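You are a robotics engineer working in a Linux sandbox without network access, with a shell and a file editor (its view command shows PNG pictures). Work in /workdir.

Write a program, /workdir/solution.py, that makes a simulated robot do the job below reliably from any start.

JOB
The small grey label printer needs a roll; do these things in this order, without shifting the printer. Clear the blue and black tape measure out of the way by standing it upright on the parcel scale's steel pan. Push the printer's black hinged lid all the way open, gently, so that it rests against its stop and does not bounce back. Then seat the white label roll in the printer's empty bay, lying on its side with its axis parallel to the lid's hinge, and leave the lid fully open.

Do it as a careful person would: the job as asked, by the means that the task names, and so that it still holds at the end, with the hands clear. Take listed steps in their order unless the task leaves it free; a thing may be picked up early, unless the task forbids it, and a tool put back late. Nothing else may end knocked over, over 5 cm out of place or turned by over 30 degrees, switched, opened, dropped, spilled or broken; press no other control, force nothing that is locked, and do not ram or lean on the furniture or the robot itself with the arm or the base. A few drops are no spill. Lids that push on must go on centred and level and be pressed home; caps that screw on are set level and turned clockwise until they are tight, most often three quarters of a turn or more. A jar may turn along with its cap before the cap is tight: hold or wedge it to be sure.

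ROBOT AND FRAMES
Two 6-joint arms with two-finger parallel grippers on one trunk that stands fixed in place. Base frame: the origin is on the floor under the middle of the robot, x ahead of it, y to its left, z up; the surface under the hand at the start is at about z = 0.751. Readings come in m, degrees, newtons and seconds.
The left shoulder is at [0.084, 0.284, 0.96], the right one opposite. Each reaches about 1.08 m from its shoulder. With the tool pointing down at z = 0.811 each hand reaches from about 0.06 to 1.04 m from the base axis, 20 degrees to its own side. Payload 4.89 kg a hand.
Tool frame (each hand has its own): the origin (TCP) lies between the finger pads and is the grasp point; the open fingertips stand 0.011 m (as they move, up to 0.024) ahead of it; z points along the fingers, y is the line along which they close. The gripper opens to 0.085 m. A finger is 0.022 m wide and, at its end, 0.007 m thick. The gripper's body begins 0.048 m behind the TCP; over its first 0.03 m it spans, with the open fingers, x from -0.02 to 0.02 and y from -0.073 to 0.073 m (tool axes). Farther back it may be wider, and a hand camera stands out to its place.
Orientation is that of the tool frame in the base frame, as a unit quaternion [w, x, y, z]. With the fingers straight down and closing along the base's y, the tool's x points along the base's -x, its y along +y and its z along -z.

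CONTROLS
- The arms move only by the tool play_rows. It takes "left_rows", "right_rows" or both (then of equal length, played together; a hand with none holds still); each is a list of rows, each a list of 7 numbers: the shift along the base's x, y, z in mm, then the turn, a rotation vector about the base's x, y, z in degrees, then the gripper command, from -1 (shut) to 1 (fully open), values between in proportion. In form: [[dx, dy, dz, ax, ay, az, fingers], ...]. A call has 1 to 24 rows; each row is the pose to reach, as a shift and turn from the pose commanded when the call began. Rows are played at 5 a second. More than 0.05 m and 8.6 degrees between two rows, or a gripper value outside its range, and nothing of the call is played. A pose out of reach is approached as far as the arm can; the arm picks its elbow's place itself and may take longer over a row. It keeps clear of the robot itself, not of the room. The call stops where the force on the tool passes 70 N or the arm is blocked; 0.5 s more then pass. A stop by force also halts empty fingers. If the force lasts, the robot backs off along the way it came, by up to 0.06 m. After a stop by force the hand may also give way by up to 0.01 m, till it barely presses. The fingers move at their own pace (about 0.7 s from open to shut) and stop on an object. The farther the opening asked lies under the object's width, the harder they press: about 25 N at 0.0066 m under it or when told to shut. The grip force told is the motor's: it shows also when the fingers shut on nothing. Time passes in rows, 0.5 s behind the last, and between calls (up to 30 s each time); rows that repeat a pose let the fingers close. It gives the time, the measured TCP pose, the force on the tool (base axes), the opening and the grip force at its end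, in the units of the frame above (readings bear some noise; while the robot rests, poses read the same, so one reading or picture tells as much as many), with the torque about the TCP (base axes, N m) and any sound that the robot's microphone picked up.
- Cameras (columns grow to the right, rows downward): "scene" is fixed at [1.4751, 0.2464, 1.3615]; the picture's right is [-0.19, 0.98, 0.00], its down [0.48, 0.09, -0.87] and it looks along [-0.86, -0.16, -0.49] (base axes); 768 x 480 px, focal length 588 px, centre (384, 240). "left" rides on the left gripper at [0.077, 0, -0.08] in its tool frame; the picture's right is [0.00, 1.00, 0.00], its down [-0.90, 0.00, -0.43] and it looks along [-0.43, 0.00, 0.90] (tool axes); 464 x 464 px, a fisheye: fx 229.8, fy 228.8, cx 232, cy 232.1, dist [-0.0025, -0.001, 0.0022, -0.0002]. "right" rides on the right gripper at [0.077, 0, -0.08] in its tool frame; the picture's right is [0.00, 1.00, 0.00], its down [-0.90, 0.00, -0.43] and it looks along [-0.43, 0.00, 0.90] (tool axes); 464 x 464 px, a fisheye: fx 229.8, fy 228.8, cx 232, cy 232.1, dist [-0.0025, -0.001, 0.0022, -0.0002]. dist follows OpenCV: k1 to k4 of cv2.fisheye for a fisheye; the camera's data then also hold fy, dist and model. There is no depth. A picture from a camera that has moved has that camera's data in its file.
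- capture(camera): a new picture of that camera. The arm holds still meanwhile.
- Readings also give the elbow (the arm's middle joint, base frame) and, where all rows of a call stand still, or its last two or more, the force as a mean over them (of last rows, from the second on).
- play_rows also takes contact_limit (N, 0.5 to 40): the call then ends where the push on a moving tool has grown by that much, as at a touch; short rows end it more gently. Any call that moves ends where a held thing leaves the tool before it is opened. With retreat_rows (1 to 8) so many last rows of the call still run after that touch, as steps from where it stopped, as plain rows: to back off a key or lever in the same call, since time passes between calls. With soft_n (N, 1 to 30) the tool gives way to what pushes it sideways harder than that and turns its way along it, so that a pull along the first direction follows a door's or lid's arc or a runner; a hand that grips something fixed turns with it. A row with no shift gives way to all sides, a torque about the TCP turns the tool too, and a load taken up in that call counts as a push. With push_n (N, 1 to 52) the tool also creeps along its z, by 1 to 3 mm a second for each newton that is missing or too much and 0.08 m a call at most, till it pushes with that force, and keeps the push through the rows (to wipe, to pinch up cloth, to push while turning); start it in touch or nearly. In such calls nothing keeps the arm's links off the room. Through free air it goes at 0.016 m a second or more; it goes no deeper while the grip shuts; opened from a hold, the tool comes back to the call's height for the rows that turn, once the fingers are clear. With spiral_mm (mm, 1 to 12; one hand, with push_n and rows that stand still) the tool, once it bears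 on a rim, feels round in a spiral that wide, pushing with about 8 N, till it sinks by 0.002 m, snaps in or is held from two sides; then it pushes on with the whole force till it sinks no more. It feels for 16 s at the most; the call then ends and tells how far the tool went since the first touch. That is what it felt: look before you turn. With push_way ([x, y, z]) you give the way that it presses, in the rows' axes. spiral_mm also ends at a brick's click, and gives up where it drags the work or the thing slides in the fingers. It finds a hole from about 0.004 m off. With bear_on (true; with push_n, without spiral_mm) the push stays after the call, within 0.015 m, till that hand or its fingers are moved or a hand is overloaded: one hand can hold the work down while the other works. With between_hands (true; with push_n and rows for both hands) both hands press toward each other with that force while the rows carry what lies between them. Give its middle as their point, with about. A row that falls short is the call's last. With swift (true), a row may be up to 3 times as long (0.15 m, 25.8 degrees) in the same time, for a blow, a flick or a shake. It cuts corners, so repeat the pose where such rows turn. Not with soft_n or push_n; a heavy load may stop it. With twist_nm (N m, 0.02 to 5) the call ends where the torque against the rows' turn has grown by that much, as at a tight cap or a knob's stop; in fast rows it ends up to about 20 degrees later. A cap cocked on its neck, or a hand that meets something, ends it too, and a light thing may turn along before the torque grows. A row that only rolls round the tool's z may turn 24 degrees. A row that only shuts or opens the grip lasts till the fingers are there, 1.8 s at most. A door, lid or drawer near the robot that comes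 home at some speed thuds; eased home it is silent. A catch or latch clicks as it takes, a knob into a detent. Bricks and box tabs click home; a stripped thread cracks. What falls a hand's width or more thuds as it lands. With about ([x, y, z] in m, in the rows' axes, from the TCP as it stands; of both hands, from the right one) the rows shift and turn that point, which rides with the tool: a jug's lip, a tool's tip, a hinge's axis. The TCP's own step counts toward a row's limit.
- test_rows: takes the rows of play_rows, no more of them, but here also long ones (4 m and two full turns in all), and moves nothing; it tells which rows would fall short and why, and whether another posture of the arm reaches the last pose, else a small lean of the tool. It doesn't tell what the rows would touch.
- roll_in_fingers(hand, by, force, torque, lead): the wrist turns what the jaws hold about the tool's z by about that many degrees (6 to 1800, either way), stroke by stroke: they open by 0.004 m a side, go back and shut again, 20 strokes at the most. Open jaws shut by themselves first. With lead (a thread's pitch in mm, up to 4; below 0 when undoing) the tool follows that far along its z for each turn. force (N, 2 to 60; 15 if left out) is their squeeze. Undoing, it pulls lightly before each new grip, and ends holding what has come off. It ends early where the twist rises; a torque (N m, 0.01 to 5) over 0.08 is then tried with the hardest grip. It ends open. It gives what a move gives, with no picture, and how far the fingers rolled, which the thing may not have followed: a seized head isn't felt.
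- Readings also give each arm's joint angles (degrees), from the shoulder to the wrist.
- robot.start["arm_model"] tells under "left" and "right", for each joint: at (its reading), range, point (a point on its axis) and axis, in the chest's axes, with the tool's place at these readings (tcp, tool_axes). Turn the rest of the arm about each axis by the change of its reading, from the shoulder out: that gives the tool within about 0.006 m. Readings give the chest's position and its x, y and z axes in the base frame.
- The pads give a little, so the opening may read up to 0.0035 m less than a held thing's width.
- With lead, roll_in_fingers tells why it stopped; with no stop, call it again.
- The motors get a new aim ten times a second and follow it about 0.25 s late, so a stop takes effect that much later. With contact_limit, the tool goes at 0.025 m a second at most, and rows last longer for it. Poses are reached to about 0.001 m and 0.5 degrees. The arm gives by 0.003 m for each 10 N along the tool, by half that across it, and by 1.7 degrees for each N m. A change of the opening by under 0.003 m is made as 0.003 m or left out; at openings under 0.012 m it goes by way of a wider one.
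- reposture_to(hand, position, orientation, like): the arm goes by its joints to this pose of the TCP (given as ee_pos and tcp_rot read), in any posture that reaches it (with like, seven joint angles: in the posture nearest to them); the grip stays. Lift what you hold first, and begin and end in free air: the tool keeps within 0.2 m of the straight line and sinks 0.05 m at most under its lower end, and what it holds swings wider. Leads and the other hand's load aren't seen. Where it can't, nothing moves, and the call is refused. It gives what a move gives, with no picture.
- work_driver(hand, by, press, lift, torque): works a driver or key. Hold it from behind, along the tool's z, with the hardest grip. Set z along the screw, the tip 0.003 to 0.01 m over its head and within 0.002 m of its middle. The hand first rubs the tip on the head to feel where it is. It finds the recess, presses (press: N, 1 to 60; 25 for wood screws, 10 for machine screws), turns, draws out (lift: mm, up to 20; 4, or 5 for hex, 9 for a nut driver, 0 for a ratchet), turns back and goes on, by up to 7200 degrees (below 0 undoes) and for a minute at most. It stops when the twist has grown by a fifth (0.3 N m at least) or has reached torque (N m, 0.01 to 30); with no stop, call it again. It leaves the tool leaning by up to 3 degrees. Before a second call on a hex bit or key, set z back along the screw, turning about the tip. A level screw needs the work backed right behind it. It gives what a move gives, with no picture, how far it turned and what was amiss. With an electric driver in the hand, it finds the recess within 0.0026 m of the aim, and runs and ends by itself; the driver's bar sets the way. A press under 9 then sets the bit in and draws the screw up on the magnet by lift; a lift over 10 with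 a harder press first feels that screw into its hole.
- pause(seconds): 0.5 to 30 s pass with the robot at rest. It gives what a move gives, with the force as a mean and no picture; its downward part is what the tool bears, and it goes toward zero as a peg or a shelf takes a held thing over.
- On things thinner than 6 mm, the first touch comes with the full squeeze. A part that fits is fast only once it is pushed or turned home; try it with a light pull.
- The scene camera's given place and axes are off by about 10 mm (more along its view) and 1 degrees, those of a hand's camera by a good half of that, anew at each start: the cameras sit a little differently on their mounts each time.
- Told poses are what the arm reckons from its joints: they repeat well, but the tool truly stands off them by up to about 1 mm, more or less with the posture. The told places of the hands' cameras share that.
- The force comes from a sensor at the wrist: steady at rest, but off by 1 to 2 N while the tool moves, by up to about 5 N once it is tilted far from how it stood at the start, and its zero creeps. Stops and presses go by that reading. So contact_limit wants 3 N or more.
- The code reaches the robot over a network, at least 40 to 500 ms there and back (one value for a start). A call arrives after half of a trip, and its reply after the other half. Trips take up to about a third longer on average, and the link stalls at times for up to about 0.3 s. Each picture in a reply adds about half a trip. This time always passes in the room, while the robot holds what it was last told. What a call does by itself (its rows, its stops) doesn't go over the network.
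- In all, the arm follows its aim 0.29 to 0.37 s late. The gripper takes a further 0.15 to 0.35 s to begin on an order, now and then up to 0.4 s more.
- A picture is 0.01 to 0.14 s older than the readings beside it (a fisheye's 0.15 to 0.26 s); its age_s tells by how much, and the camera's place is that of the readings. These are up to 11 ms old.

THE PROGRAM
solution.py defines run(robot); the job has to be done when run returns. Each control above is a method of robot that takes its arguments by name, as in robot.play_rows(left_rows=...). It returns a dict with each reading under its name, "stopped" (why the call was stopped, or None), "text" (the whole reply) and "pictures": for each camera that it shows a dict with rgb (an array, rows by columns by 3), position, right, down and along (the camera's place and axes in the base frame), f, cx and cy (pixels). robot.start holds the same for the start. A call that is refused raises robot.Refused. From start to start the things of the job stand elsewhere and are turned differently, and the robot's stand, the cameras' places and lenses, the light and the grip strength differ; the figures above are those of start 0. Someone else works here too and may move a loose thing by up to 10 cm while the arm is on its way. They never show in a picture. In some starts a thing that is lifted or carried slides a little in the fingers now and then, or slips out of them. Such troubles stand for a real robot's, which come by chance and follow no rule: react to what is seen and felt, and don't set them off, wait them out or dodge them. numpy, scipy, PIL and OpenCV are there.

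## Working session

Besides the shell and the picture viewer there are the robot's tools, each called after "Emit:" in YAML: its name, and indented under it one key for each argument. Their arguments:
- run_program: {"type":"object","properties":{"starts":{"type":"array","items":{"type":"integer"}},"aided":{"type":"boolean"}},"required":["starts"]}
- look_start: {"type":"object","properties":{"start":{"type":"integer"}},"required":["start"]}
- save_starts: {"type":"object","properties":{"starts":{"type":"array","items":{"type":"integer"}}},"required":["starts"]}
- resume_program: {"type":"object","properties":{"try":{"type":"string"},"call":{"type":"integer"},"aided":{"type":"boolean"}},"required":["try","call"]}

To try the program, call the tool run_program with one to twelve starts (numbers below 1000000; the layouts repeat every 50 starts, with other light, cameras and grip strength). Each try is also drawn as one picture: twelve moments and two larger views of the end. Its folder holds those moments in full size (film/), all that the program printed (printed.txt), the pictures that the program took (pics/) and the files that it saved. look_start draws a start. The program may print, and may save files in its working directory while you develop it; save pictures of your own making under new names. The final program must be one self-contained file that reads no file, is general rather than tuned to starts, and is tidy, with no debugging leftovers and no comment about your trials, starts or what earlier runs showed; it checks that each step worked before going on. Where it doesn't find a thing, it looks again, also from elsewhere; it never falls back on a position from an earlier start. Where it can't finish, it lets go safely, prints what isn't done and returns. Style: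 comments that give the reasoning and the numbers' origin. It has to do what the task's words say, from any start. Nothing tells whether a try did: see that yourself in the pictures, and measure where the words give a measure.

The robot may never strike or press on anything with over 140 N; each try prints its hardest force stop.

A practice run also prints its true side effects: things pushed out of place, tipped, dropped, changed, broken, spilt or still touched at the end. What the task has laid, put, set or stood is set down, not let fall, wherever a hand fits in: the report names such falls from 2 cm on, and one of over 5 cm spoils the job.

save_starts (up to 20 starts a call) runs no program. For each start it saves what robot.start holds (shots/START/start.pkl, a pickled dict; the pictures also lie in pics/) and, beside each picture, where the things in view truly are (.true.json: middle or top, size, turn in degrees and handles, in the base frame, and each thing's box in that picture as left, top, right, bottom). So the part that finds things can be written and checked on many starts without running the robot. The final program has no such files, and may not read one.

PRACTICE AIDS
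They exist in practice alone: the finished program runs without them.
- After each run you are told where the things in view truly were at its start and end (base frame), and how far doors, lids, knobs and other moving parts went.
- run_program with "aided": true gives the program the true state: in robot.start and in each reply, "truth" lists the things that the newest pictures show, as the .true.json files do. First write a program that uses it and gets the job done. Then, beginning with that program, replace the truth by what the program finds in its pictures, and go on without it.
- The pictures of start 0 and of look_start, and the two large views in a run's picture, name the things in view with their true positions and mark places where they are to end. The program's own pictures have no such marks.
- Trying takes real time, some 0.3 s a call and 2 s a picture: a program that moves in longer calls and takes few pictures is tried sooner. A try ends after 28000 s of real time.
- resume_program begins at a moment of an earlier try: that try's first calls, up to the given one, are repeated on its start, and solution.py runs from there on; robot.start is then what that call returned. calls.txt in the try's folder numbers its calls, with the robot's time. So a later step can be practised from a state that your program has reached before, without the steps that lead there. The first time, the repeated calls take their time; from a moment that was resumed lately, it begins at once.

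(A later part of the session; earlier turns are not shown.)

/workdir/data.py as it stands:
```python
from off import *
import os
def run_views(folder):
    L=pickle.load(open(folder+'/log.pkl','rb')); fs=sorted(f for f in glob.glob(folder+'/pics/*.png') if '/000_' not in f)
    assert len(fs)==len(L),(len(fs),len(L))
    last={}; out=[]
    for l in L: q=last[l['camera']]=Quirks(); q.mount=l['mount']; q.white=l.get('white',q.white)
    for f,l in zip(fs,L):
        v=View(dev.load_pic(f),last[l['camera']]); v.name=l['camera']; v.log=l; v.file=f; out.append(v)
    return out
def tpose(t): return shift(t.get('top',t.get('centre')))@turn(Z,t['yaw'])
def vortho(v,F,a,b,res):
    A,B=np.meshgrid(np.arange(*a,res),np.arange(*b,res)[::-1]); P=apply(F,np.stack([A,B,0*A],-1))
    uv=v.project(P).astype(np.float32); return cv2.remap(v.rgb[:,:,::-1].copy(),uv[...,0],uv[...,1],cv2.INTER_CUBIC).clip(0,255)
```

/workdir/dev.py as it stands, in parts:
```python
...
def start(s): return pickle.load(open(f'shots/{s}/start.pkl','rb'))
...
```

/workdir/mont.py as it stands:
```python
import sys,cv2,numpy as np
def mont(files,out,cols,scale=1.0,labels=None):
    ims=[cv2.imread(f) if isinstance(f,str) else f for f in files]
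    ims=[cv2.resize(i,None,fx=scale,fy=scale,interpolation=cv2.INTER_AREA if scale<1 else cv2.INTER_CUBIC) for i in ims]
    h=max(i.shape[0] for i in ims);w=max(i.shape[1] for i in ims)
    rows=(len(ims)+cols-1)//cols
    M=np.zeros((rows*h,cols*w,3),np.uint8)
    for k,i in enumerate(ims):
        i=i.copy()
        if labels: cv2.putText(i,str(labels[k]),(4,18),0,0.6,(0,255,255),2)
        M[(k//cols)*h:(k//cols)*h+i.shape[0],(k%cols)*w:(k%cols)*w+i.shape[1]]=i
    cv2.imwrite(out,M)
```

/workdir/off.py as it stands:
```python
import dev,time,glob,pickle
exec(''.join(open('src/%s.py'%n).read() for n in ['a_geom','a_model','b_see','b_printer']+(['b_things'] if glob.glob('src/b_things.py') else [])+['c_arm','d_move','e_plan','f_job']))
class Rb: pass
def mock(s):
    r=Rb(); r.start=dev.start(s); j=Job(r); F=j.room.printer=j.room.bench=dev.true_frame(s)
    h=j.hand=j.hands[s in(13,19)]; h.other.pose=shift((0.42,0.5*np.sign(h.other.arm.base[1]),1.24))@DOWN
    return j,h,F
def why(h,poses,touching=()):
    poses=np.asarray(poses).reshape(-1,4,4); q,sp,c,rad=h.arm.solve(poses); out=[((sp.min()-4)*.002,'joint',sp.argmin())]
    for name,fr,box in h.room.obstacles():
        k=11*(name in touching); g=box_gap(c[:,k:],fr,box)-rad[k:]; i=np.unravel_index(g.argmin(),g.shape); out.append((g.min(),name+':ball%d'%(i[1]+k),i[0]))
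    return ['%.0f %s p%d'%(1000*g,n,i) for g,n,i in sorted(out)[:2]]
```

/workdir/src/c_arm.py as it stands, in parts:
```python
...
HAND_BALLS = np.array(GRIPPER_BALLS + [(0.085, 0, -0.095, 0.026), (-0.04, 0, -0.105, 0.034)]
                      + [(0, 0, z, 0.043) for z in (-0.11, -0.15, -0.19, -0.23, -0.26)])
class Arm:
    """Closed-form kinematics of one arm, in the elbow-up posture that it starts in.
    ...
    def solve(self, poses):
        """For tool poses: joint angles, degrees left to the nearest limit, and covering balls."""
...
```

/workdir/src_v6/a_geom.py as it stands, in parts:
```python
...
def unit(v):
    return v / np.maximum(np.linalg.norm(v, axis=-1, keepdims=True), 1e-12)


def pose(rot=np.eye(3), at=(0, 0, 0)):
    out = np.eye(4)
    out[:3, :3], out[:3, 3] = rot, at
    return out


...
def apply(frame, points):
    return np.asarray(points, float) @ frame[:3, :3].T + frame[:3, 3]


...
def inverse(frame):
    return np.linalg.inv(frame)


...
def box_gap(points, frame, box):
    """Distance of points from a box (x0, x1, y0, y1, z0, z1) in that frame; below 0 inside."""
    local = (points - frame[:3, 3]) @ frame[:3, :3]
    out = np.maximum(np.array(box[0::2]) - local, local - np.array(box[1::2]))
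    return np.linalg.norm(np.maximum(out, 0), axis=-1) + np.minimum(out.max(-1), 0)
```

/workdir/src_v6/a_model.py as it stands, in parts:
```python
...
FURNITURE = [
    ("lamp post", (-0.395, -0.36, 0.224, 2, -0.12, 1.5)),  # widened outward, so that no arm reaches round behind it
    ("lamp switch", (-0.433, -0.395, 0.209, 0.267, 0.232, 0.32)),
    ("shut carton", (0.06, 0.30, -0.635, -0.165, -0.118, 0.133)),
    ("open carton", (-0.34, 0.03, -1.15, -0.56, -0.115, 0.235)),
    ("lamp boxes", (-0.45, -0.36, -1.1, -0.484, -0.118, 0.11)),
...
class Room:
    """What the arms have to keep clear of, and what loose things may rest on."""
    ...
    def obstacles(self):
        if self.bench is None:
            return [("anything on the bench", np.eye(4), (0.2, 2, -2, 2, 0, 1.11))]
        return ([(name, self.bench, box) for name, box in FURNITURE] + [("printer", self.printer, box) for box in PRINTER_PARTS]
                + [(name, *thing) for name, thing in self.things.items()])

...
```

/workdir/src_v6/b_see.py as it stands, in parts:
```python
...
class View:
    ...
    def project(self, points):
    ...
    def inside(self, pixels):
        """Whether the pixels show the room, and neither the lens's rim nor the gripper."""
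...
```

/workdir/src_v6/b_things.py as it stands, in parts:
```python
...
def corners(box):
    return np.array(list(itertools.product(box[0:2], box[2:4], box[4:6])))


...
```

Emit:
run_program:
  starts: [104,114,131,107,134,129]
  aided: true

```text
start 104: the program ran to its end; ended at 433 s after 148 calls; force stops 0; side effects: none; picture: runs/040_start104/film.png
truly, at the start (base frame, m): tape measure middle [0.944, 0.177, 0.916], turned -85.0 degrees; scale platter top [0.877, -0.225, 0.819], turned 3.0 degrees; printer lid middle [0.942, 0.177, 0.877], turned to -0.0 degrees (shut 0.0, open 100.0); label roll middle [0.51, -0.106, 0.798], turned -164.0 degrees; bench lamp switch middle [0.551, 0.383, 1.152], turned to 8.0 degrees (shut -8.0, open 8.0); daylight lamp box middle [0.644, -0.39, 0.871], turned -85.0 degrees; cleaning rag middle [0.436, 0.256, 0.76], its own corners [[0.293, 0.291, 0.759], [0.295, 0.288, 0.761], [0.548, 0.344, 0.761], [0.548, 0.346, 0.759]], 52% lying open; print button middle [0.826, 0.212, 0.885], slid to -0.0 (shut 0.0, open 0.003)
truly, at the end (base frame, m): tape measure middle [0.825, -0.179, 0.853], turned -176.0 degrees; scale platter top [0.877, -0.225, 0.819], turned 3.0 degrees; printer lid middle [1.015, 0.182, 0.937], turned to 100.0 degrees (shut 0.0, open 100.0); label roll middle [0.938, 0.18, 0.817], turned 95.0 degrees; daylight lamp box middle [0.653, -0.524, 0.871], turned -80.0 degrees; long carton flap middle [0.773, -0.7, 1.06], turned to 120.0 degrees (shut 0.0, open 120.0); daylight lamp box middle [0.644, -0.39, 0.871], turned -85.0 degrees
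truly, parts that move: printer lid turns from 0 (shut) to 100 (open) degrees: -0 at the start, -0 to 100 on the way, 100 at the end; bench lamp switch turns from -8 (shut) to 8 (open) degrees: 8 at the start, 8 to 8 on the way, 8 at the end; print button slides from 0 (shut) to 3 (open) mm: -0 at the start, -0 to -0 on the way, -0 at the end; long carton flap turns from 0 (shut) to 120 (open) degrees: 120 at the start, -0.2 to 120 on the way, 120 at the end; printer switch turns from -8 (shut) to 8 (open) degrees: -8 at the start, -8 to -8 on the way, -8 at the end; long carton flap turns from 0 (shut) to 120 (open) degrees: -0.2 at the start, -0.2 to -0.2 on the way, -0.2 at the end; long carton flap turns from 0 (shut) to 120 (open) degrees: 120 at the start, 120 to 120 on the way, 120 at the end; short carton flap turns from 0 (shut) to 120 (open) degrees: 120 at the start, 120 to 120 on the way, 120 at the end

start 114: the program ran to its end; ended at 403 s after 129 calls; force stops 0; side effects: none; picture: runs/040_start114/film.png
truly, at the start (base frame, m): tape measure middle [0.846, 0.19, 0.9], turned -88.0 degrees; scale platter top [0.802, -0.158, 0.804], turned -88.0 degrees; printer lid middle [0.845, 0.19, 0.861], turned to -0.0 degrees (shut 0.0, open 100.0); label roll middle [0.261, -0.136, 0.783], turned 163.0 degrees; bench lamp switch middle [0.464, 0.414, 1.136], turned to 8.0 degrees (shut -8.0, open 8.0); daylight lamp box middle [0.52, -0.362, 0.856], turned -88.0 degrees; tare button middle [0.64, -0.225, 0.791], slid to -0.0 (shut 0.0, open 0.003); short carton flap middle [0.773, -0.409, 1.04], turned to 120.0 degrees (shut 0.0, open 120.0); scale switch middle [0.642, -0.29, 0.791], turned to 8.0 degrees (shut -8.0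, open 8.0); cleaning rag middle [0.343, 0.293, 0.744], its own corners [[0.201, 0.334, 0.744], [0.203, 0.331, 0.745], [0.459, 0.375, 0.745], [0.459, 0.377, 0.744]], 52% lying open; parcel scale middle [0.772, -0.159, 0.775], turned -88.0 degrees; printer switch middle [0.733, 0.141, 0.87], turned to -8.0 degrees (shut -8.0, open 8.0); print button middle [0.73, 0.23, 0.87], slid to -0.0 (shut 0.0, open 0.003)
truly, at the end (base frame, m): tape measure middle [0.803, -0.157, 0.837], turned -148.0 degrees; scale platter top [0.802, -0.158, 0.804], turned -88.0 degrees; printer lid middle [0.918, 0.192, 0.922], turned to 100.0 degrees (shut 0.0, open 100.0); label roll middle [0.84, 0.19, 0.802], turned -88.0 degrees; bench lamp switch middle [0.464, 0.414, 1.136], turned to 8.0 degrees (shut -8.0, open 8.0); long carton flap middle [0.634, -0.679, 1.045], turned to 120.0 degrees (shut 0.0, open 120.0); daylight lamp box middle [0.523, -0.497, 0.856], turned -83.0 degrees; short carton flap middle [0.773, -0.409, 1.04], turned to 120.0 degrees (shut 0.0, open 120.0); daylight lamp box middle [0.52, -0.362, 0.856], turned -88.0 degrees; daylight lamp box middle [0.531, -0.632, 0.856], turned -92.0 degrees
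truly, parts that move: printer lid turns from 0 (shut) to 100 (open) degrees: -0 at the start, -0 to 100 on the way, 100 at the end; bench lamp switch turns from -8 (shut) to 8 (open) degrees: 8 at the start, 8 to 8 on the way, 8 at the end; tare button slides from 0 (shut) to 3 (open) mm: -0 at the start, -0 to -0 on the way, -0 at the end; short carton flap turns from 0 (shut) to 120 (open) degrees: 120 at the start, 120 to 120 on the way, 120 at the end; scale switch turns from -8 (shut) to 8 (open) degrees: 8 at the start, 8 to 8 on the way, 8 at the end; printer switch turns from -8 (shut) to 8 (open) degrees: -8 at the start, -8 to -8 on the way, -8 at the end; print button slides from 0 (shut) to 3 (open) mm: -0 at the start, -0 to -0 on the way, -0 at the end; long carton flap turns from 0 (shut) to 120 (open) degrees: 120 at the start, 120 to 120 on the way, 120 at the end

start 131: the program ran to its end; ended at 403 s after 132 calls; force stops 0; side effects: none; picture: runs/040_start131/film.png
truly, at the start (base frame, m): tape measure middle [0.876, 0.244, 0.902], turned -84.0 degrees; scale platter top [0.855, -0.09, 0.805], turned -84.0 degrees; printer lid middle [0.874, 0.243, 0.863], turned to -0.0 degrees (shut 0.0, open 100.0); label roll middle [0.475, -0.131, 0.784], turned 167.0 degrees; bench lamp switch middle [0.479, 0.441, 1.138], turned to 8.0 degrees (shut -8.0, open 8.0); daylight lamp box middle [0.588, -0.329, 0.857], turned -84.0 degrees; print button middle [0.757, 0.277, 0.872], slid to -0.0 (shut 0.0, open 0.003); tare button middle [0.699, -0.169, 0.793], slid to -0.0 (shut 0.0, open 0.003); short carton flap middle [0.843, -0.359, 1.042], turned to 120.0 degrees (shut 0.0, open 120.0); printer switch middle [0.766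, 0.187, 0.872], turned to -8.0 degrees (shut -8.0, open 8.0); scale switch middle [0.705, -0.234, 0.793], turned to 8.0 degrees (shut -8.0, open 8.0); cleaning rag middle [0.366, 0.312, 0.746], its own corners [[0.222, 0.344, 0.745], [0.224, 0.341, 0.747], [0.476, 0.403, 0.747], [0.476, 0.404, 0.745]], 52% lying open; daylight lamp box middle [0.6, -0.464, 0.857], turned -79.0 degrees; label printer middle [0.792, 0.235, 0.808], turned -84.0 degrees
truly, at the end (base frame, m): tape measure middle [0.858, -0.09, 0.839], turned -144.0 degrees; scale platter top [0.855, -0.09, 0.805], turned -84.0 degrees; printer lid middle [0.947, 0.252, 0.923], turned to 100.0 degrees (shut 0.0, open 100.0); label roll middle [0.87, 0.245, 0.803], turned -84.0 degrees; long carton flap middle [0.723, -0.637, 1.046], turned to 120.0 degrees (shut 0.0, open 120.0); daylight lamp box middle [0.6, -0.464, 0.857], turned -79.0 degrees; daylight lamp box middle [0.617, -0.598, 0.857], turned -88.0 degrees
truly, parts that move: printer lid turns from 0 (shut) to 100 (open) degrees: -0 at the start, -0 to 100 on the way, 100 at the end; bench lamp switch turns from -8 (shut) to 8 (open) degrees: 8 at the start, 8 to 8 on the way, 8 at the end; print button slides from 0 (shut) to 3 (open) mm: -0 at the start, -0 to -0 on the way, -0 at the end; tare button slides from 0 (shut) to 3 (open) mm: -0 at the start, -0 to -0 on the way, -0 at the end; short carton flap turns from 0 (shut) to 120 (open) degrees: 120 at the start, 120 to 120 on the way, 120 at the end; printer switch turns from -8 (shut) to 8 (open) degrees: -8 at the start, -8 to -8 on the way, -8 at the end; scale switch turns from -8 (shut) to 8 (open) degrees: 8 at the start, 8 to 8 on the way, 8 at the end; long carton flap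 turns from 0 (shut) to 120 (open) degrees: 120 at the start, 120 to 120 on the way, 120 at the end

start 107: the program ran to its end; ended at 349 s after 127 calls; force stops 0; side effects: none; picture: runs/040_start107/film.png
truly, at the start (base frame, m): tape measure middle [0.844, 0.2, 0.9], turned -88.0 degrees; scale platter top [0.724, -0.129, 0.804], turned 179.0 degrees; printer lid middle [0.842, 0.2, 0.861], turned to -0.0 degrees (shut 0.0, open 100.0); label roll middle [0.367, -0.183, 0.783], turned -86.0 degrees; bench lamp switch middle [0.46, 0.422, 1.136], turned to 8.0 degrees (shut -8.0, open 8.0); short carton flap middle [0.775, -0.399, 1.04], turned to 120.0 degrees (shut 0.0, open 120.0); daylight lamp box middle [0.521, -0.354, 0.856], turned -88.0 degrees; print button middle [0.727, 0.241, 0.87], slid to -0.0 (shut 0.0, open 0.003); printer switch middle [0.731, 0.151, 0.87], turned to -8.0 degrees (shut -8.0, open 8.0); daylight lamp box middle [0.525, -0.489, 0.856], turned -83.0 degrees; scale switch middle [0.6, 0.037, 0.791], turned to 8.0 degrees (shut -8.0, open 8.0)
truly, at the end (base frame, m): tape measure middle [0.734, -0.121, 0.837], turned -138.0 degrees; scale platter top [0.724, -0.129, 0.804], turned 179.0 degrees; printer lid middle [0.916, 0.202, 0.922], turned to 100.0 degrees (shut 0.0, open 100.0); label roll middle [0.838, 0.203, 0.802], turned -88.0 degrees; long carton flap middle [0.638, -0.669, 1.045], turned to 120.0 degrees (shut 0.0, open 120.0); daylight lamp box middle [0.525, -0.489, 0.856], turned -83.0 degrees; short carton flap middle [0.775, -0.399, 1.04], turned to 120.0 degrees (shut 0.0, open 120.0); daylight lamp box middle [0.534, -0.623, 0.856], turned -92.0 degrees; daylight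 lamp box middle [0.521, -0.354, 0.856], turned -88.0 degrees
truly, parts that move: printer lid turns from 0 (shut) to 100 (open) degrees: -0 at the start, -0 to 100 on the way, 100 at the end; bench lamp switch turns from -8 (shut) to 8 (open) degrees: 8 at the start, 8 to 8 on the way, 8 at the end; short carton flap turns from 0 (shut) to 120 (open) degrees: 120 at the start, 120 to 120 on the way, 120 at the end; print button slides from 0 (shut) to 3 (open) mm: -0 at the start, -0 to -0 on the way, -0 at the end; printer switch turns from -8 (shut) to 8 (open) degrees: -8 at the start, -8 to -8 on the way, -8 at the end; scale switch turns from -8 (shut) to 8 (open) degrees: 8 at the start, 8 to 8 on the way, 8 at the end; long carton flap turns from 0 (shut) to 120 (open) degrees: 120 at the start, 120 to 120 on the way, 120 at the end; tare button slides from 0 (shut) to 3 (open) mm: -0 at the start, -0 to -0 on the way, -0 at the end

start 134: the program ran to its end; ended at 366 s after 130 calls; force stops 0; side effects: none; picture: runs/040_start134/film.png
truly, at the start (base frame, m): tape measure middle [0.898, 0.074, 0.911], turned -95.0 degrees; scale platter top [0.794, -0.238, 0.815], turned -103.0 degrees; printer lid middle [0.896, 0.075, 0.872], turned to -0.0 degrees (shut 0.0, open 100.0); label roll middle [0.516, -0.041, 0.794], turned -62.0 degrees; bench lamp switch middle [0.545, 0.343, 1.147], turned to 8.0 degrees (shut -8.0, open 8.0); print button middle [0.787, 0.129, 0.881], slid to -0.0 (shut 0.0, open 0.003); daylight lamp box middle [0.508, -0.435, 0.867], turned -95.0 degrees; cleaning rag middle [0.41, 0.237, 0.755], its own corners [[0.275, 0.295, 0.754], [0.276, 0.292, 0.756], [0.535, 0.305, 0.756], [0.536,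 0.307, 0.755]], 52% lying open; short carton flap middle [0.753, -0.511, 1.051], turned to 120.0 degrees (shut 0.0, open 120.0); printer switch middle [0.78, 0.039, 0.881], turned to -8.0 degrees (shut -8.0, open 8.0); tare button middle [0.62, -0.261, 0.802], slid to -0.0 (shut 0.0, open 0.003); scale switch middle [0.605, -0.325, 0.802], turned to 8.0 degrees (shut -8.0, open 8.0)
truly, at the end (base frame, m): tape measure middle [0.793, -0.235, 0.848], turned 138.0 degrees; scale platter top [0.794, -0.238, 0.815], turned -103.0 degrees; printer lid middle [0.969, 0.068, 0.932], turned to 100.0 degrees (shut 0.0, open 100.0); label roll middle [0.892, 0.078, 0.813], turned -95.0 degrees; long carton flap middle [0.584, -0.762, 1.056], turned to 120.0 degrees (shut 0.0, open 120.0); short carton flap middle [0.753, -0.511, 1.051], turned to 120.0 degrees (shut 0.0, open 120.0); daylight lamp box middle [0.495, -0.569, 0.867], turned -90.0 degrees; daylight lamp box middle [0.508, -0.435, 0.867], turned -95.0 degrees; daylight lamp box middle [0.486, -0.704, 0.867], turned -99.0 degrees
truly, parts that move: printer lid turns from 0 (shut) to 100 (open) degrees: -0 at the start, -0 to 100 on the way, 100 at the end; bench lamp switch turns from -8 (shut) to 8 (open) degrees: 8 at the start, 8 to 8 on the way, 8 at the end; print button slides from 0 (shut) to 3 (open) mm: -0 at the start, -0 to -0 on the way, -0 at the end; short carton flap turns from 0 (shut) to 120 (open) degrees: 120 at the start, 120 to 120 on the way, 120 at the end; printer switch turns from -8 (shut) to 8 (open) degrees: -8 at the start, -8 to -8 on the way, -8 at the end; tare button slides from 0 (shut) to 3 (open) mm: -0 at the start, -0 to -0 on the way, -0 at the end; scale switch turns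 from -8 (shut) to 8 (open) degrees: 8 at the start, 8 to 8 on the way, 8 at the end; long carton flap turns from 0 (shut) to 120 (open) degrees: 120 at the start, 120 to 120 on the way, 120 at the end

start 129: the program ran to its end; ended at 353 s after 130 calls; force stops 0; side effects: none; picture: runs/040_start129/film.png
truly, at the start (base frame, m): tape measure middle [0.946, 0.114, 0.916], turned -96.0 degrees; scale platter top [0.858, -0.209, 0.819], turned -96.0 degrees; printer lid middle [0.944, 0.114, 0.877], turned to -0.0 degrees (shut 0.0, open 100.0); label roll middle [0.597, 0.136, 0.799], turned -165.0 degrees; bench lamp switch middle [0.597, 0.388, 1.152], turned to 8.0 degrees (shut -8.0, open 8.0); daylight lamp box middle [0.547, -0.388, 0.871], turned -96.0 degrees; short carton flap middle [0.791, -0.469, 1.056], turned to 120.0 degrees (shut 0.0, open 120.0); tare button middle [0.689, -0.254, 0.807], slid to -0.0 (shut 0.0, open 0.003); cleaning rag middle [0.461, 0.285, 0.76], its own corners [[0.327, 0.345, 0.759], [0.328, 0.342, 0.761], [0.587, 0.351, 0.761], [0.588, 0.353, 0.759]], 52% lying open; scale switch middle [0.682, -0.319, 0.807], turned to 8.0 degrees (shut -8.0, open 8.0); daylight lamp box middle [0.532, -0.522, 0.871], turned -91.0 degrees
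truly, at the end (base frame, m): tape measure middle [0.816, -0.117, 0.853], turned -176.0 degrees; scale platter top [0.858, -0.209, 0.819], turned -96.0 degrees; printer lid middle [1.018, 0.109, 0.937], turned to 100.0 degrees (shut 0.0, open 100.0); label roll middle [0.941, 0.116, 0.818], turned -95.0 degrees; label roll bay top [0.941, 0.116, 0.777], turned -95.0 degrees; bench lamp switch middle [0.597, 0.388, 1.152], turned to 8.0 degrees (shut -8.0, open 8.0); long carton flap middle [0.617, -0.717, 1.061], turned to 120.0 degrees (shut 0.0, open 120.0); daylight lamp box middle [0.532, -0.522, 0.871], turned -91.0 degrees; daylight lamp box middle [0.547, -0.388, 0.871], turned -96.0 degrees; daylight lamp box middle [0.521, -0.657, 0.871], turned -100.0 degrees; short carton flap middle [0.791, -0.469, 1.056], turned to 120.0 degrees (shut 0.0, open 120.0)
truly, parts that move: printer lid turns from 0 (shut) to 100 (open) degrees: -0 at the start, -0 to 100 on the way, 100 at the end; bench lamp switch turns from -8 (shut) to 8 (open) degrees: 8 at the start, 8 to 8 on the way, 8 at the end; short carton flap turns from 0 (shut) to 120 (open) degrees: 120 at the start, 120 to 120 on the way, 120 at the end; tare button slides from 0 (shut) to 3 (open) mm: -0 at the start, -0 to -0 on the way, -0 at the end; scale switch turns from -8 (shut) to 8 (open) degrees: 8 at the start, 8 to 8 on the way, 8 at the end; long carton flap turns from 0 (shut) to 120 (open) degrees: 120 at the start, 120 to 120 on the way, 120 at the end; printer switch turns from -8 (shut) to 8 (open) degrees: -8 at the start, -8 to -8 on the way, -8 at the end; print button slides from 0 (shut) to 3 (open) mm: -0 at the start, -0 to -0 on the way, -0 at the end
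```

```bash
cd /workdir && python3 brief.py 040
```

```text
104 #30SAG down9 tilt27 ajar2.6/2.4N p2.1 p1.9 p2.0 in2.0 stop100.0 #100DROP seat1 bay[0.67 0.74 0.41] END 433s  100 0 [ 0 -1 0 ] [0 0 0 ] 
      #102 the load has slipped out of the fingers
      #115 ['the left forearm leant on something, up to 7 N']
      #116 ['the left forearm leant on something, up to 15 N']
107 #15pan err[-9, -7, 0, 3] #29SAG down0 tilt18 ajar2.6/1.1N p1.8 p2.5 p2.1 p2.7 in2.7 stop100.0 seat-0 bay[0.37 0.88 0.47] END 349s  100 0 [ 1 -1 0 ] [ 1 -1 0 ] 
114 #33SAG down1 tilt21 ajar2.6/0.8N p1.7 p2.0 p2.1 in2.1 stop100.0 seat0 bay[0.95 1.71 0.82] END 403s  100 0 [-1 0 0 ] [0 0 0 ] 
129 #29SAG down1 tilt15 ajar2.6/7.9N ajar2.6/2.8N p1.7 p2.5 p2.8 in2.8 stop100.5 seat0 bay[1.49 0.46 1.2 ] END 352s  100 0 [0 2 0 ] [0 0 0 ] 
131 #31SAG down1 tilt21 ajar2.6/0.6N p1.9 p2.9 p2.6 p2.9 in2.9 stop100.0 seat0 bay[0.57 1.49 0.72] END 403s  100 0 [0 1 0 ] [ 0 0 -1 ] 
134 #32SAG down1 tilt24 ajar2.6/2.5N p1.2 p2.0 p2.0 in2.0 stop100.5 seat2 bay[0.33 1.43 0.78] END 366s  100 0 [0 0 0 ] [1 0 0 ] 
```

```bash
cd /workdir && python3 brief.py 034 | cut -c1-100 | head -8; cat calls.py; python3 calls.py 040_start104 112 120 | cut -c1-330; python3 calls.py 040_start114 28 37 | cut -c1-300
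```

```text
116 down5 tilt18 ajar2.6/1.1N p1.9 p2.7 p2.9 in2.9 stop100.0 #94DROP seat1 bay[1.4 0.76] END 417s  1
      #96 the load has slipped out of the fingers
117 #23near err[-4, 0, -1, 0] down-0 tilt12 ajar-0.0/6.2N ajar2.6/3.0N p1.9 p2.3 p2.1 in2.1 stop99.5
118 down1 tilt21 ajar2.6/1.2N p1.7 p2.3 p2.7 in2.7 stop100.5 seat1 bay[0.83 1.42] END 334s  100 0 [1
119 down-1 tilt12 ajar2.6/1.5N p1.6 p1.6 p1.5 in1.5 stop101.0 #93near err[-3, 0, -3, -1] seat2 bay[1
120 down0 tilt21 ajar2.6/1.8N p2.1 p2.8 p2.6 in2.6 stop100.0 seat1 bay[1.33 0.43] END 338s  100 0 [0
121 down6 tilt12 ajar2.6/1.2N p1.6 p2.2 p2.1 in2.1 stop100.5 seat-0 bay[1.27 1.02] END 335s  100 0 [
122 down-1 tilt12 ajar2.6/1.1N p0.5 p1.6 p1.0 p1.3 in1.3 stop100.0 #93near err[76, 22, -1, -9] seat0
import pickle,sys,numpy as np
np.set_printoptions(precision=1,suppress=True,linewidth=200)
for n,name,k,r in pickle.load(open('runs/%s/calls.pkl'%sys.argv[1],'rb')):
    if int(sys.argv[2])<=n<=int(sys.argv[3]) and name!='capture':
        sd='right' if 'right_rows' in k else 'left'; rows=k.get(sd+'_rows',[[]])
        print(n,r['time_s'],len(rows),np.array(rows[-1]),k.get('contact_limit'),r[sd+'_ee_pos'],r[sd+'_force'],r[sd+'_ft_torque'],r[sd+'_finger_gap'],r[sd+'_finger_force'],str(r['stopped'])[:18],r[sd+'_joint angles'] if len(sys.argv)>4 else '')
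113 322.0 7 [-24.7  29.7 -68.7  -9.2 -10.8  16.8   1. ] None [0.6506, 0.0119, 0.8672] [0.2, -0.5, -0.6] [0.08, 0.02, -0.03] 0.0851 0.1 None 
115 323.6 3 [-13.5  15.5  -4.  -13.1 -14.   -1.3   1. ] None [0.6367, 0.0269, 0.8626] [0.3, -1.2, 0.0] [0.18, 0.05, 0.01] 0.0851 0.1 None 
116 327.3 15 [  2.1 -31.6 -62.4  -0.    0.    0.    1. ] 4.0 [0.6399, -0.0038, 0.7999] [0.6, -1.3, 0.3] [0.2, 0.09, 0.0] 0.0851 0.0 None 
117 329.2 4 [ 0.  0.  0.  0.  0.  0. -1.] None [0.6398, -0.0036, 0.7998] [0.1, -1.4, 0.5] [0.24, 0.04, 0.04] 0.0794 22.6 None 
118 330.7 4 [-7.2  6.8 28.3  0.  -0.   0.  -1. ] None [0.6321, 0.0025, 0.8284] [1.1, -1.6, -3.7] [0.23, 0.14, -0.06] 0.0794 22.3 None 
119 339.4 24 [115.9  96.  106.6  -1.   27.8 132.7  -1. ] 5 [0.7486, 0.0988, 0.9347] [-0.1, -0.4, -3.7] [0.03, -0.02, -0.01] 0.079 22.0 None 
120 345.5 21 [ 85.6  70.9  30.1  -7.3 -20.6  98.2  -1. ] 5 [0.8341, 0.1692, 0.9652] [-0.1, 0.5, -3.7] [-0.11, -0.02, -0.07] 0.079 22.4 None 
29 99.6 1 [ 0.7 -0.2  0.6 -0.1 -0.1 -0.6  1. ] None [0.8418, 0.1533, 0.952] [-1.9, 0.8, 0.0] [-0.12, -0.26, -0.07] 0.0853 0.0 None 
30 102.9 12 [  4.6  31.8 -44.6  -0.3   5.   -0.    1. ] 4.0 [0.8466, 0.1855, 0.9076] [-1.9, 0.3, 0.2] [-0.09, -0.25, -0.04] 0.0853 0.1 None 
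31 105.7 4 [ 0.  0.  0.  0.  0.  0. -1.] None [0.8467, 0.1854, 0.9078] [-1.4, 0.3, 0.9] [-0.08, -0.2, -0.03] 0.0321 34.7 None 
32 107.2 3 [ 0.   0.  25.   0.3 -5.  -0.  -1. ] None [0.8457, 0.1857, 0.9323] [-1.7, 0.2, -3.1] [-0.03, -0.22, -0.04] 0.0321 34.8 None 
33 109.5 16 [ -47.  -344.7  -58.2    3.9    7.4  -60.9   -1. ] 5 [0.8471, 0.1858, 0.9087] [-1.7, 0.7, -1.6] [-0.19, -0.18, -0.03] 0.0321 34.9 stopped in row 1 ( 
34 111.0 3 [ 0.  0. 25.  0.  0.  0. -1.] None [0.8469, 0.1856, 0.9336] [-1.5, 0.5, -3.6] [-0.02, -0.21, -0.06] 0.0321 35.2 None 
35 128.3 16 [ -48.  -345.1  -34.8    3.7    7.5  -61.    -1. ] 5 [0.7991, -0.1596, 0.8987] [-0.7, 1.1, -1.7] [-0.16, -0.05, -0.06] 0.0321 35.1 None 
36 134.0 24 [ -0.    0.2 -47.9  -0.   -0.2   0.1  -1. ] 3.0 [0.7987, -0.1595, 0.8508] [-0.4, 1.1, -1.3] [-0.21, 0.01, -0.01] 0.0321 34.7 None 
37 136.1 11 [ -0.    0.1 -21.9  -0.   -0.1   0.1  -1. ] 3.0 [0.7983, -0.1588, 0.8447] [-1.1, 0.9, -1.1] [-0.19, -0.07, -0.02] 0.0321 34.4 stopped in row 6 ( 
```

```bash
cd /workdir && cat > t68.py <<'EOF'
from data import *
import sys
run='runs/'+sys.argv[1]; a,b_=int(sys.argv[2]),int(sys.argv[3])
C=pickle.load(open(run+'/calls.pkl','rb')); L=pickle.load(open(run+'/log.pkl','rb'))
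l=[x for x in L if x['n']<=b_][-1]
st=dev.start(20); arm=Arm(st,'left')
room=Room(); room.printer,room.bench,room.pan,room.things=l['printer'],l['bench'],l['pan'],l['things']
for n,name,k,r in C:
    if a<=n<=b_:
        if name=='capture': continue
        P=pose(Rotation.from_quat(np.roll(r['left_tcp_rot'],-1)).as_matrix(),r['left_ee_pos'])
        q,sp,c,rad=arm.solve(P)
        out=[]
        for nm,f,b in room.obstacles():
            g=box_gap(c[0],f,b)-rad; g[:len(HAND_BALLS)]=9
            out.append((round(float(g.min()),4),nm,int(g.argmin()),apply(inverse(room.bench),c[0,g.argmin()]).round(3).tolist()))
        D=np.linalg.norm(c[0,:18,None]-c[0,25:46],axis=-1)-rad[:18,None]-rad[25:46]
        print(n,r['time_s'],r['left_joint angles'],sorted(out)[:2],'self',D.min().round(3),np.unravel_index(D.argmin(),D.shape),[x for x in r['text'].split('\n') if 'leant' in x])
EOF
python3 t68.py 040_start104 110 119; ls runs/040_start104/film
```

```text
110 311.0 [27.6, 50.0, 0.0, 45.5, 78.0, 93.5, -17.5] [(0.135, 'lamp switch', 28, [-0.597, 0.109, 0.352]), (0.1689, 'lamp post', 33, [-0.516, 0.055, 0.342])] self 0.075 (np.int64(16), np.int64(20)) []
111 315.9 [22.3, 53.6, 0.0, 39.0, 70.3, 81.0, -129.4] [(0.0915, 'lamp switch', 32, [-0.495, 0.095, 0.33]), (0.1225, 'lamp post', 33, [-0.478, 0.086, 0.329])] self 0.073 (np.int64(17), np.int64(20)) []
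113 322.0 [18.2, 39.0, 0.0, 78.6, 111.2, 73.3, -118.1] [(0.0555, 'lamp switch', 39, [-0.453, 0.111, 0.287]), (0.0826, 'lamp post', 39, [-0.453, 0.111, 0.287])] self 0.072 (np.int64(17), np.int64(20)) []
115 323.6 [14.3, 32.3, 0.0, 98.7, 139.9, 64.4, -123.8] [(0.0239, 'lamp switch', 42, [-0.47, 0.153, 0.225]), (0.0281, 'lamp post', 46, [-0.422, 0.156, 0.187])] self 0.07 (np.int64(17), np.int64(20)) ['the left forearm leant on something, up to 7 N']
116 327.3 [16.9, 40.2, 0.0, 96.9, 147.1, 64.9, -120.9] [(0.0513, 'lamp switch', 39, [-0.494, 0.14, 0.208]), (0.0536, 'lamp post', 46, [-0.413, 0.127, 0.122])] self 0.07 (np.int64(17), np.int64(20)) ['the left forearm leant on something, up to 15 N']
117 329.2 [16.9, 40.1, 0.0, 96.9, 147.0, 64.9, -120.9] [(0.0513, 'lamp switch', 39, [-0.494, 0.14, 0.208]), (0.0537, 'lamp post', 46, [-0.413, 0.127, 0.122])] self 0.07 (np.int64(17), np.int64(20)) []
118 330.7 [16.6, 36.4, 0.0, 98.2, 144.4, 64.9, -121.2] [(0.0463, 'lamp switch', 41, [-0.48, 0.136, 0.206]), (0.0495, 'lamp post', 46, [-0.421, 0.133, 0.151])] self 0.07 (np.int64(17), np.int64(20)) []
119 339.4 [15.6, 35.7, 0.0, 76.5, 121.8, 92.4, 12.1] [(0.0322, 'lamp switch', 39, [-0.452, 0.135, 0.325]), (0.0594, 'lamp post', 40, [-0.435, 0.129, 0.318])] self 0.075 (np.int64(16), np.int64(20)) []
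00_0s.png
01_22s.png
02_42s.png
03_88s.png
04_119s.png
05_142s.png
06_185s.png
07_220s.png
08_267s.png
09_322s.png
10_378s.png
11_433s.png
```

```bash
cd /workdir && cat > t69.py <<'EOF'
from data import *
run='runs/040_start104'
C=pickle.load(open(run+'/calls.pkl','rb')); V=run_views(run); l=V[-1].log; F=l['F']
print([c[3]['text'] for c in C if c[0]==115][0][-700:])
im=cv2.imread(run+'/film/09_322s.png'); im=cv2.resize(im[0:330,280:640],None,fx=2,fy=2,interpolation=cv2.INTER_CUBIC)
tiles=[]
P=apply(F,(-0.4,0.22,0.17))
cands=[]
for r in sorted(glob.glob('runs/040*')+glob.glob('runs/034*')):
  try: VV=run_views(r)
  except: continue
  for v in VV:
    F=v.log['F']
    if F is None: continue
    P=apply(F,[(-0.4,0.22,0.12),(-0.4,0.22,0.24)])
    if v.inside(v.project(P)).all(): cands.append((np.linalg.norm(v.eye-P[0]),v))
cands.sort(key=lambda c:c[0]); print(len(cands),[(round(c[0],2),c[1].file) for c in cands[:6]])
for d,v in cands[:1]:
    t=cv2.resize(v.rgb[:,:,::-1].astype(np.uint8),(660,660),interpolation=cv2.INTER_CUBIC)
    for p in np.r_[corners(FURNITURE[1][1]),corners((-0.395,-0.36,0.224,0.25,0,0.2))]:
        cv2.circle(t,tuple(int(x) for x in v.project(apply(v.log['F'],p))*660/464),2,(0,255,0),-1)
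    tiles.append(t)
cv2.imwrite('m.png',np.hstack([im]+tiles))
EOF
python3 t69.py
```

```text
e: [0.18, 0.05, 0.01]
left_finger_gap: 0.0851
left_finger_force: 0.1
left_joint angles: [14.3, 32.3, 0.0, 98.7, 139.9, 64.4, -123.8]
left_elbow: [0.2781, 0.357, 1.3189]
right_ee_pos: [0.4197, -0.5004, 1.2399]
right_tcp_rot: [0.001, 0.0, 1.0, 0.003]
right_force: [-0.2, 0.2, 0.0]
right_ft_torque: [-0.04, -0.03, 0.0]
right_finger_gap: 0.0851
right_finger_force: 0.0
right_joint angles: [-34.1, -17.9, 0.0, 90.5, 72.5, 89.7, -34.0]
right_elbow: [-0.0449, -0.3412, 1.3641]
left joints allow a turn about the tool's z of: [50.0, -290.0]
the left forearm leant on something, up to 7 N
chest position: [-0.0001, -0.0003, 0.9599]
chest axes: [[1.0, 0.0, 0.0001], [0.0, 1.0, 0.0003], [-0.0001, -0.0003, 1.0]]
0 []
```

View /workdir/m.png

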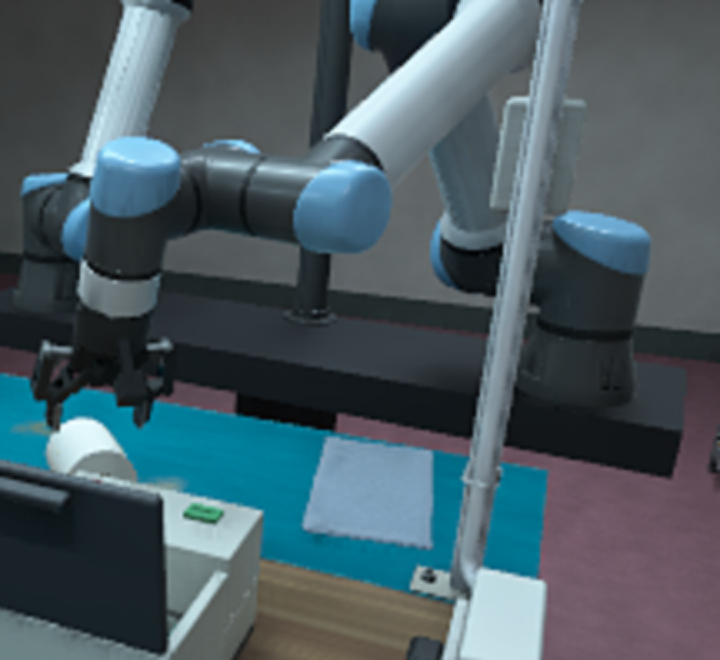

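```bash
cd /workdir && cat > t71.py <<'EOF'
from data import *
b=FURNITURE[1][1]
sw=np.array([(u,b[2],z) for u in np.linspace(b[0],b[1],12) for z in np.linspace(b[4],b[5],25)]+[(b[0],v,z) for v in np.linspace(b[2],b[3],12) for z in np.linspace(b[4],b[5],25)])
post=np.array([(u,0.224,z) for u in np.linspace(-0.395,-0.36,8) for z in np.arange(-0.1,0.6,0.005)])
O=[]
for run in sorted(glob.glob('runs/0[01234]*')):
    if not os.path.exists(run+'/calls.pkl') or not os.path.exists(run+'/log.pkl'): continue
    try:
        C=pickle.load(open(run+'/calls.pkl','rb')); L=pickle.load(open(run+'/log.pkl','rb')); F=L[-1]['F']; side=L[-1]['camera']
    except Exception as e: continue
    if F is None or side!='left': continue
    arm=Arm(dev.start(0),side)
    for n,name,k,r in C:
        if name=='capture': continue
        P=pose(Rotation.from_quat(np.roll(r[side+'_tcp_rot'],-1)).as_matrix(),r[side+'_ee_pos'])
        q,sp,c,rad=arm.solve(P); e,w=c[0,25],c[0,45]; a=unit(w-e); o=unit(c[0,46]-w); M=np.array([a,o,np.cross(a,o)])
        for nm,pts in (('sw',sw),('post',post)):
            D=(apply(F,pts)-w)@M.T; d=np.linalg.norm(D-(0,0.02,0),axis=1)
            if d.min()<0.095: O.append((round(1000*d.min()),nm,(1000*D[d.argmin()]).round().astype(int).tolist(),run[5:],n,'HIT'*('leant' in r['text'])))
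for o in sorted(O)[:28]: print(*o)
print([o for o in O if o[-1]])
EOF
python3 t71.py; python3 - <<'EOF'
import sys; sys.path.insert(0,'/workdir')
import dev,numpy as np
for s in (0,4,20): print(dev.start(s)['arm_model']['left']['point'][0],dev.start(s)['chest position'])
EOF
```

```text
70 sw [-44, 69, 23] 040_start104 115 HIT
73 post [3, 93, 2] 040_start104 115 HIT
78 post [74, 43, -5] 040_start107 1 
81 post [-38, 88, -24] 040_start129 60 
81 post [-38, 89, -22] 040_start129 59 
85 post [-42, 88, -30] 031_start10 58 
86 post [-42, 88, -31] 031_start10 59 
86 post [-42, 90, -29] 031_start10 60 
86 post [-40, 94, -22] 040_start129 61 
87 post [-46, 83, -39] 034_start117 54 
89 post [-46, 84, -42] 034_start117 52 
90 post [-54, 85, -32] 033_start105 48 
90 post [-47, 84, -42] 034_start117 53 
90 post [90, 28, 5] 031_start57 1 
91 post [-57, 84, -29] 033_start105 49 
92 post [-55, 87, -30] 033_start105 50 
93 post [-58, 86, -31] 028_start10 77 
93 post [-55, 85, -37] 028_start10 76 
93 post [-55, 86, -36] 028_start10 75 
93 post [-54, 90, -29] 040_start129 56 
94 post [-59, 86, -32] 032_start10 56 
94 post [-56, 89, -31] 028_start55 51 
94 post [-54, 87, -35] 034_start116 51 
94 post [-53, 86, -42] 033_start111 54 
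94 post [-52, 91, -31] 034_start125 55 
94 post [-51, 86, -43] 033_start111 53 
94 post [-51, 87, -41] 034_start116 49 
94 post [-51, 87, -41] 034_start116 50 
[(70, 'sw', [-44, 69, 23], '040_start104', 115, 'HIT'), (73, 'post', [3, 93, 2], '040_start104', 115, 'HIT')]
[0.06, 0.42, 0.0] [0.0, 0.0001, 0.9601]
[0.06, 0.42, 0.0] [-0.0001, 0.0001, 0.96]
[0.06, 0.42, 0.0] [-0.0001, -0.0, 0.96]
```

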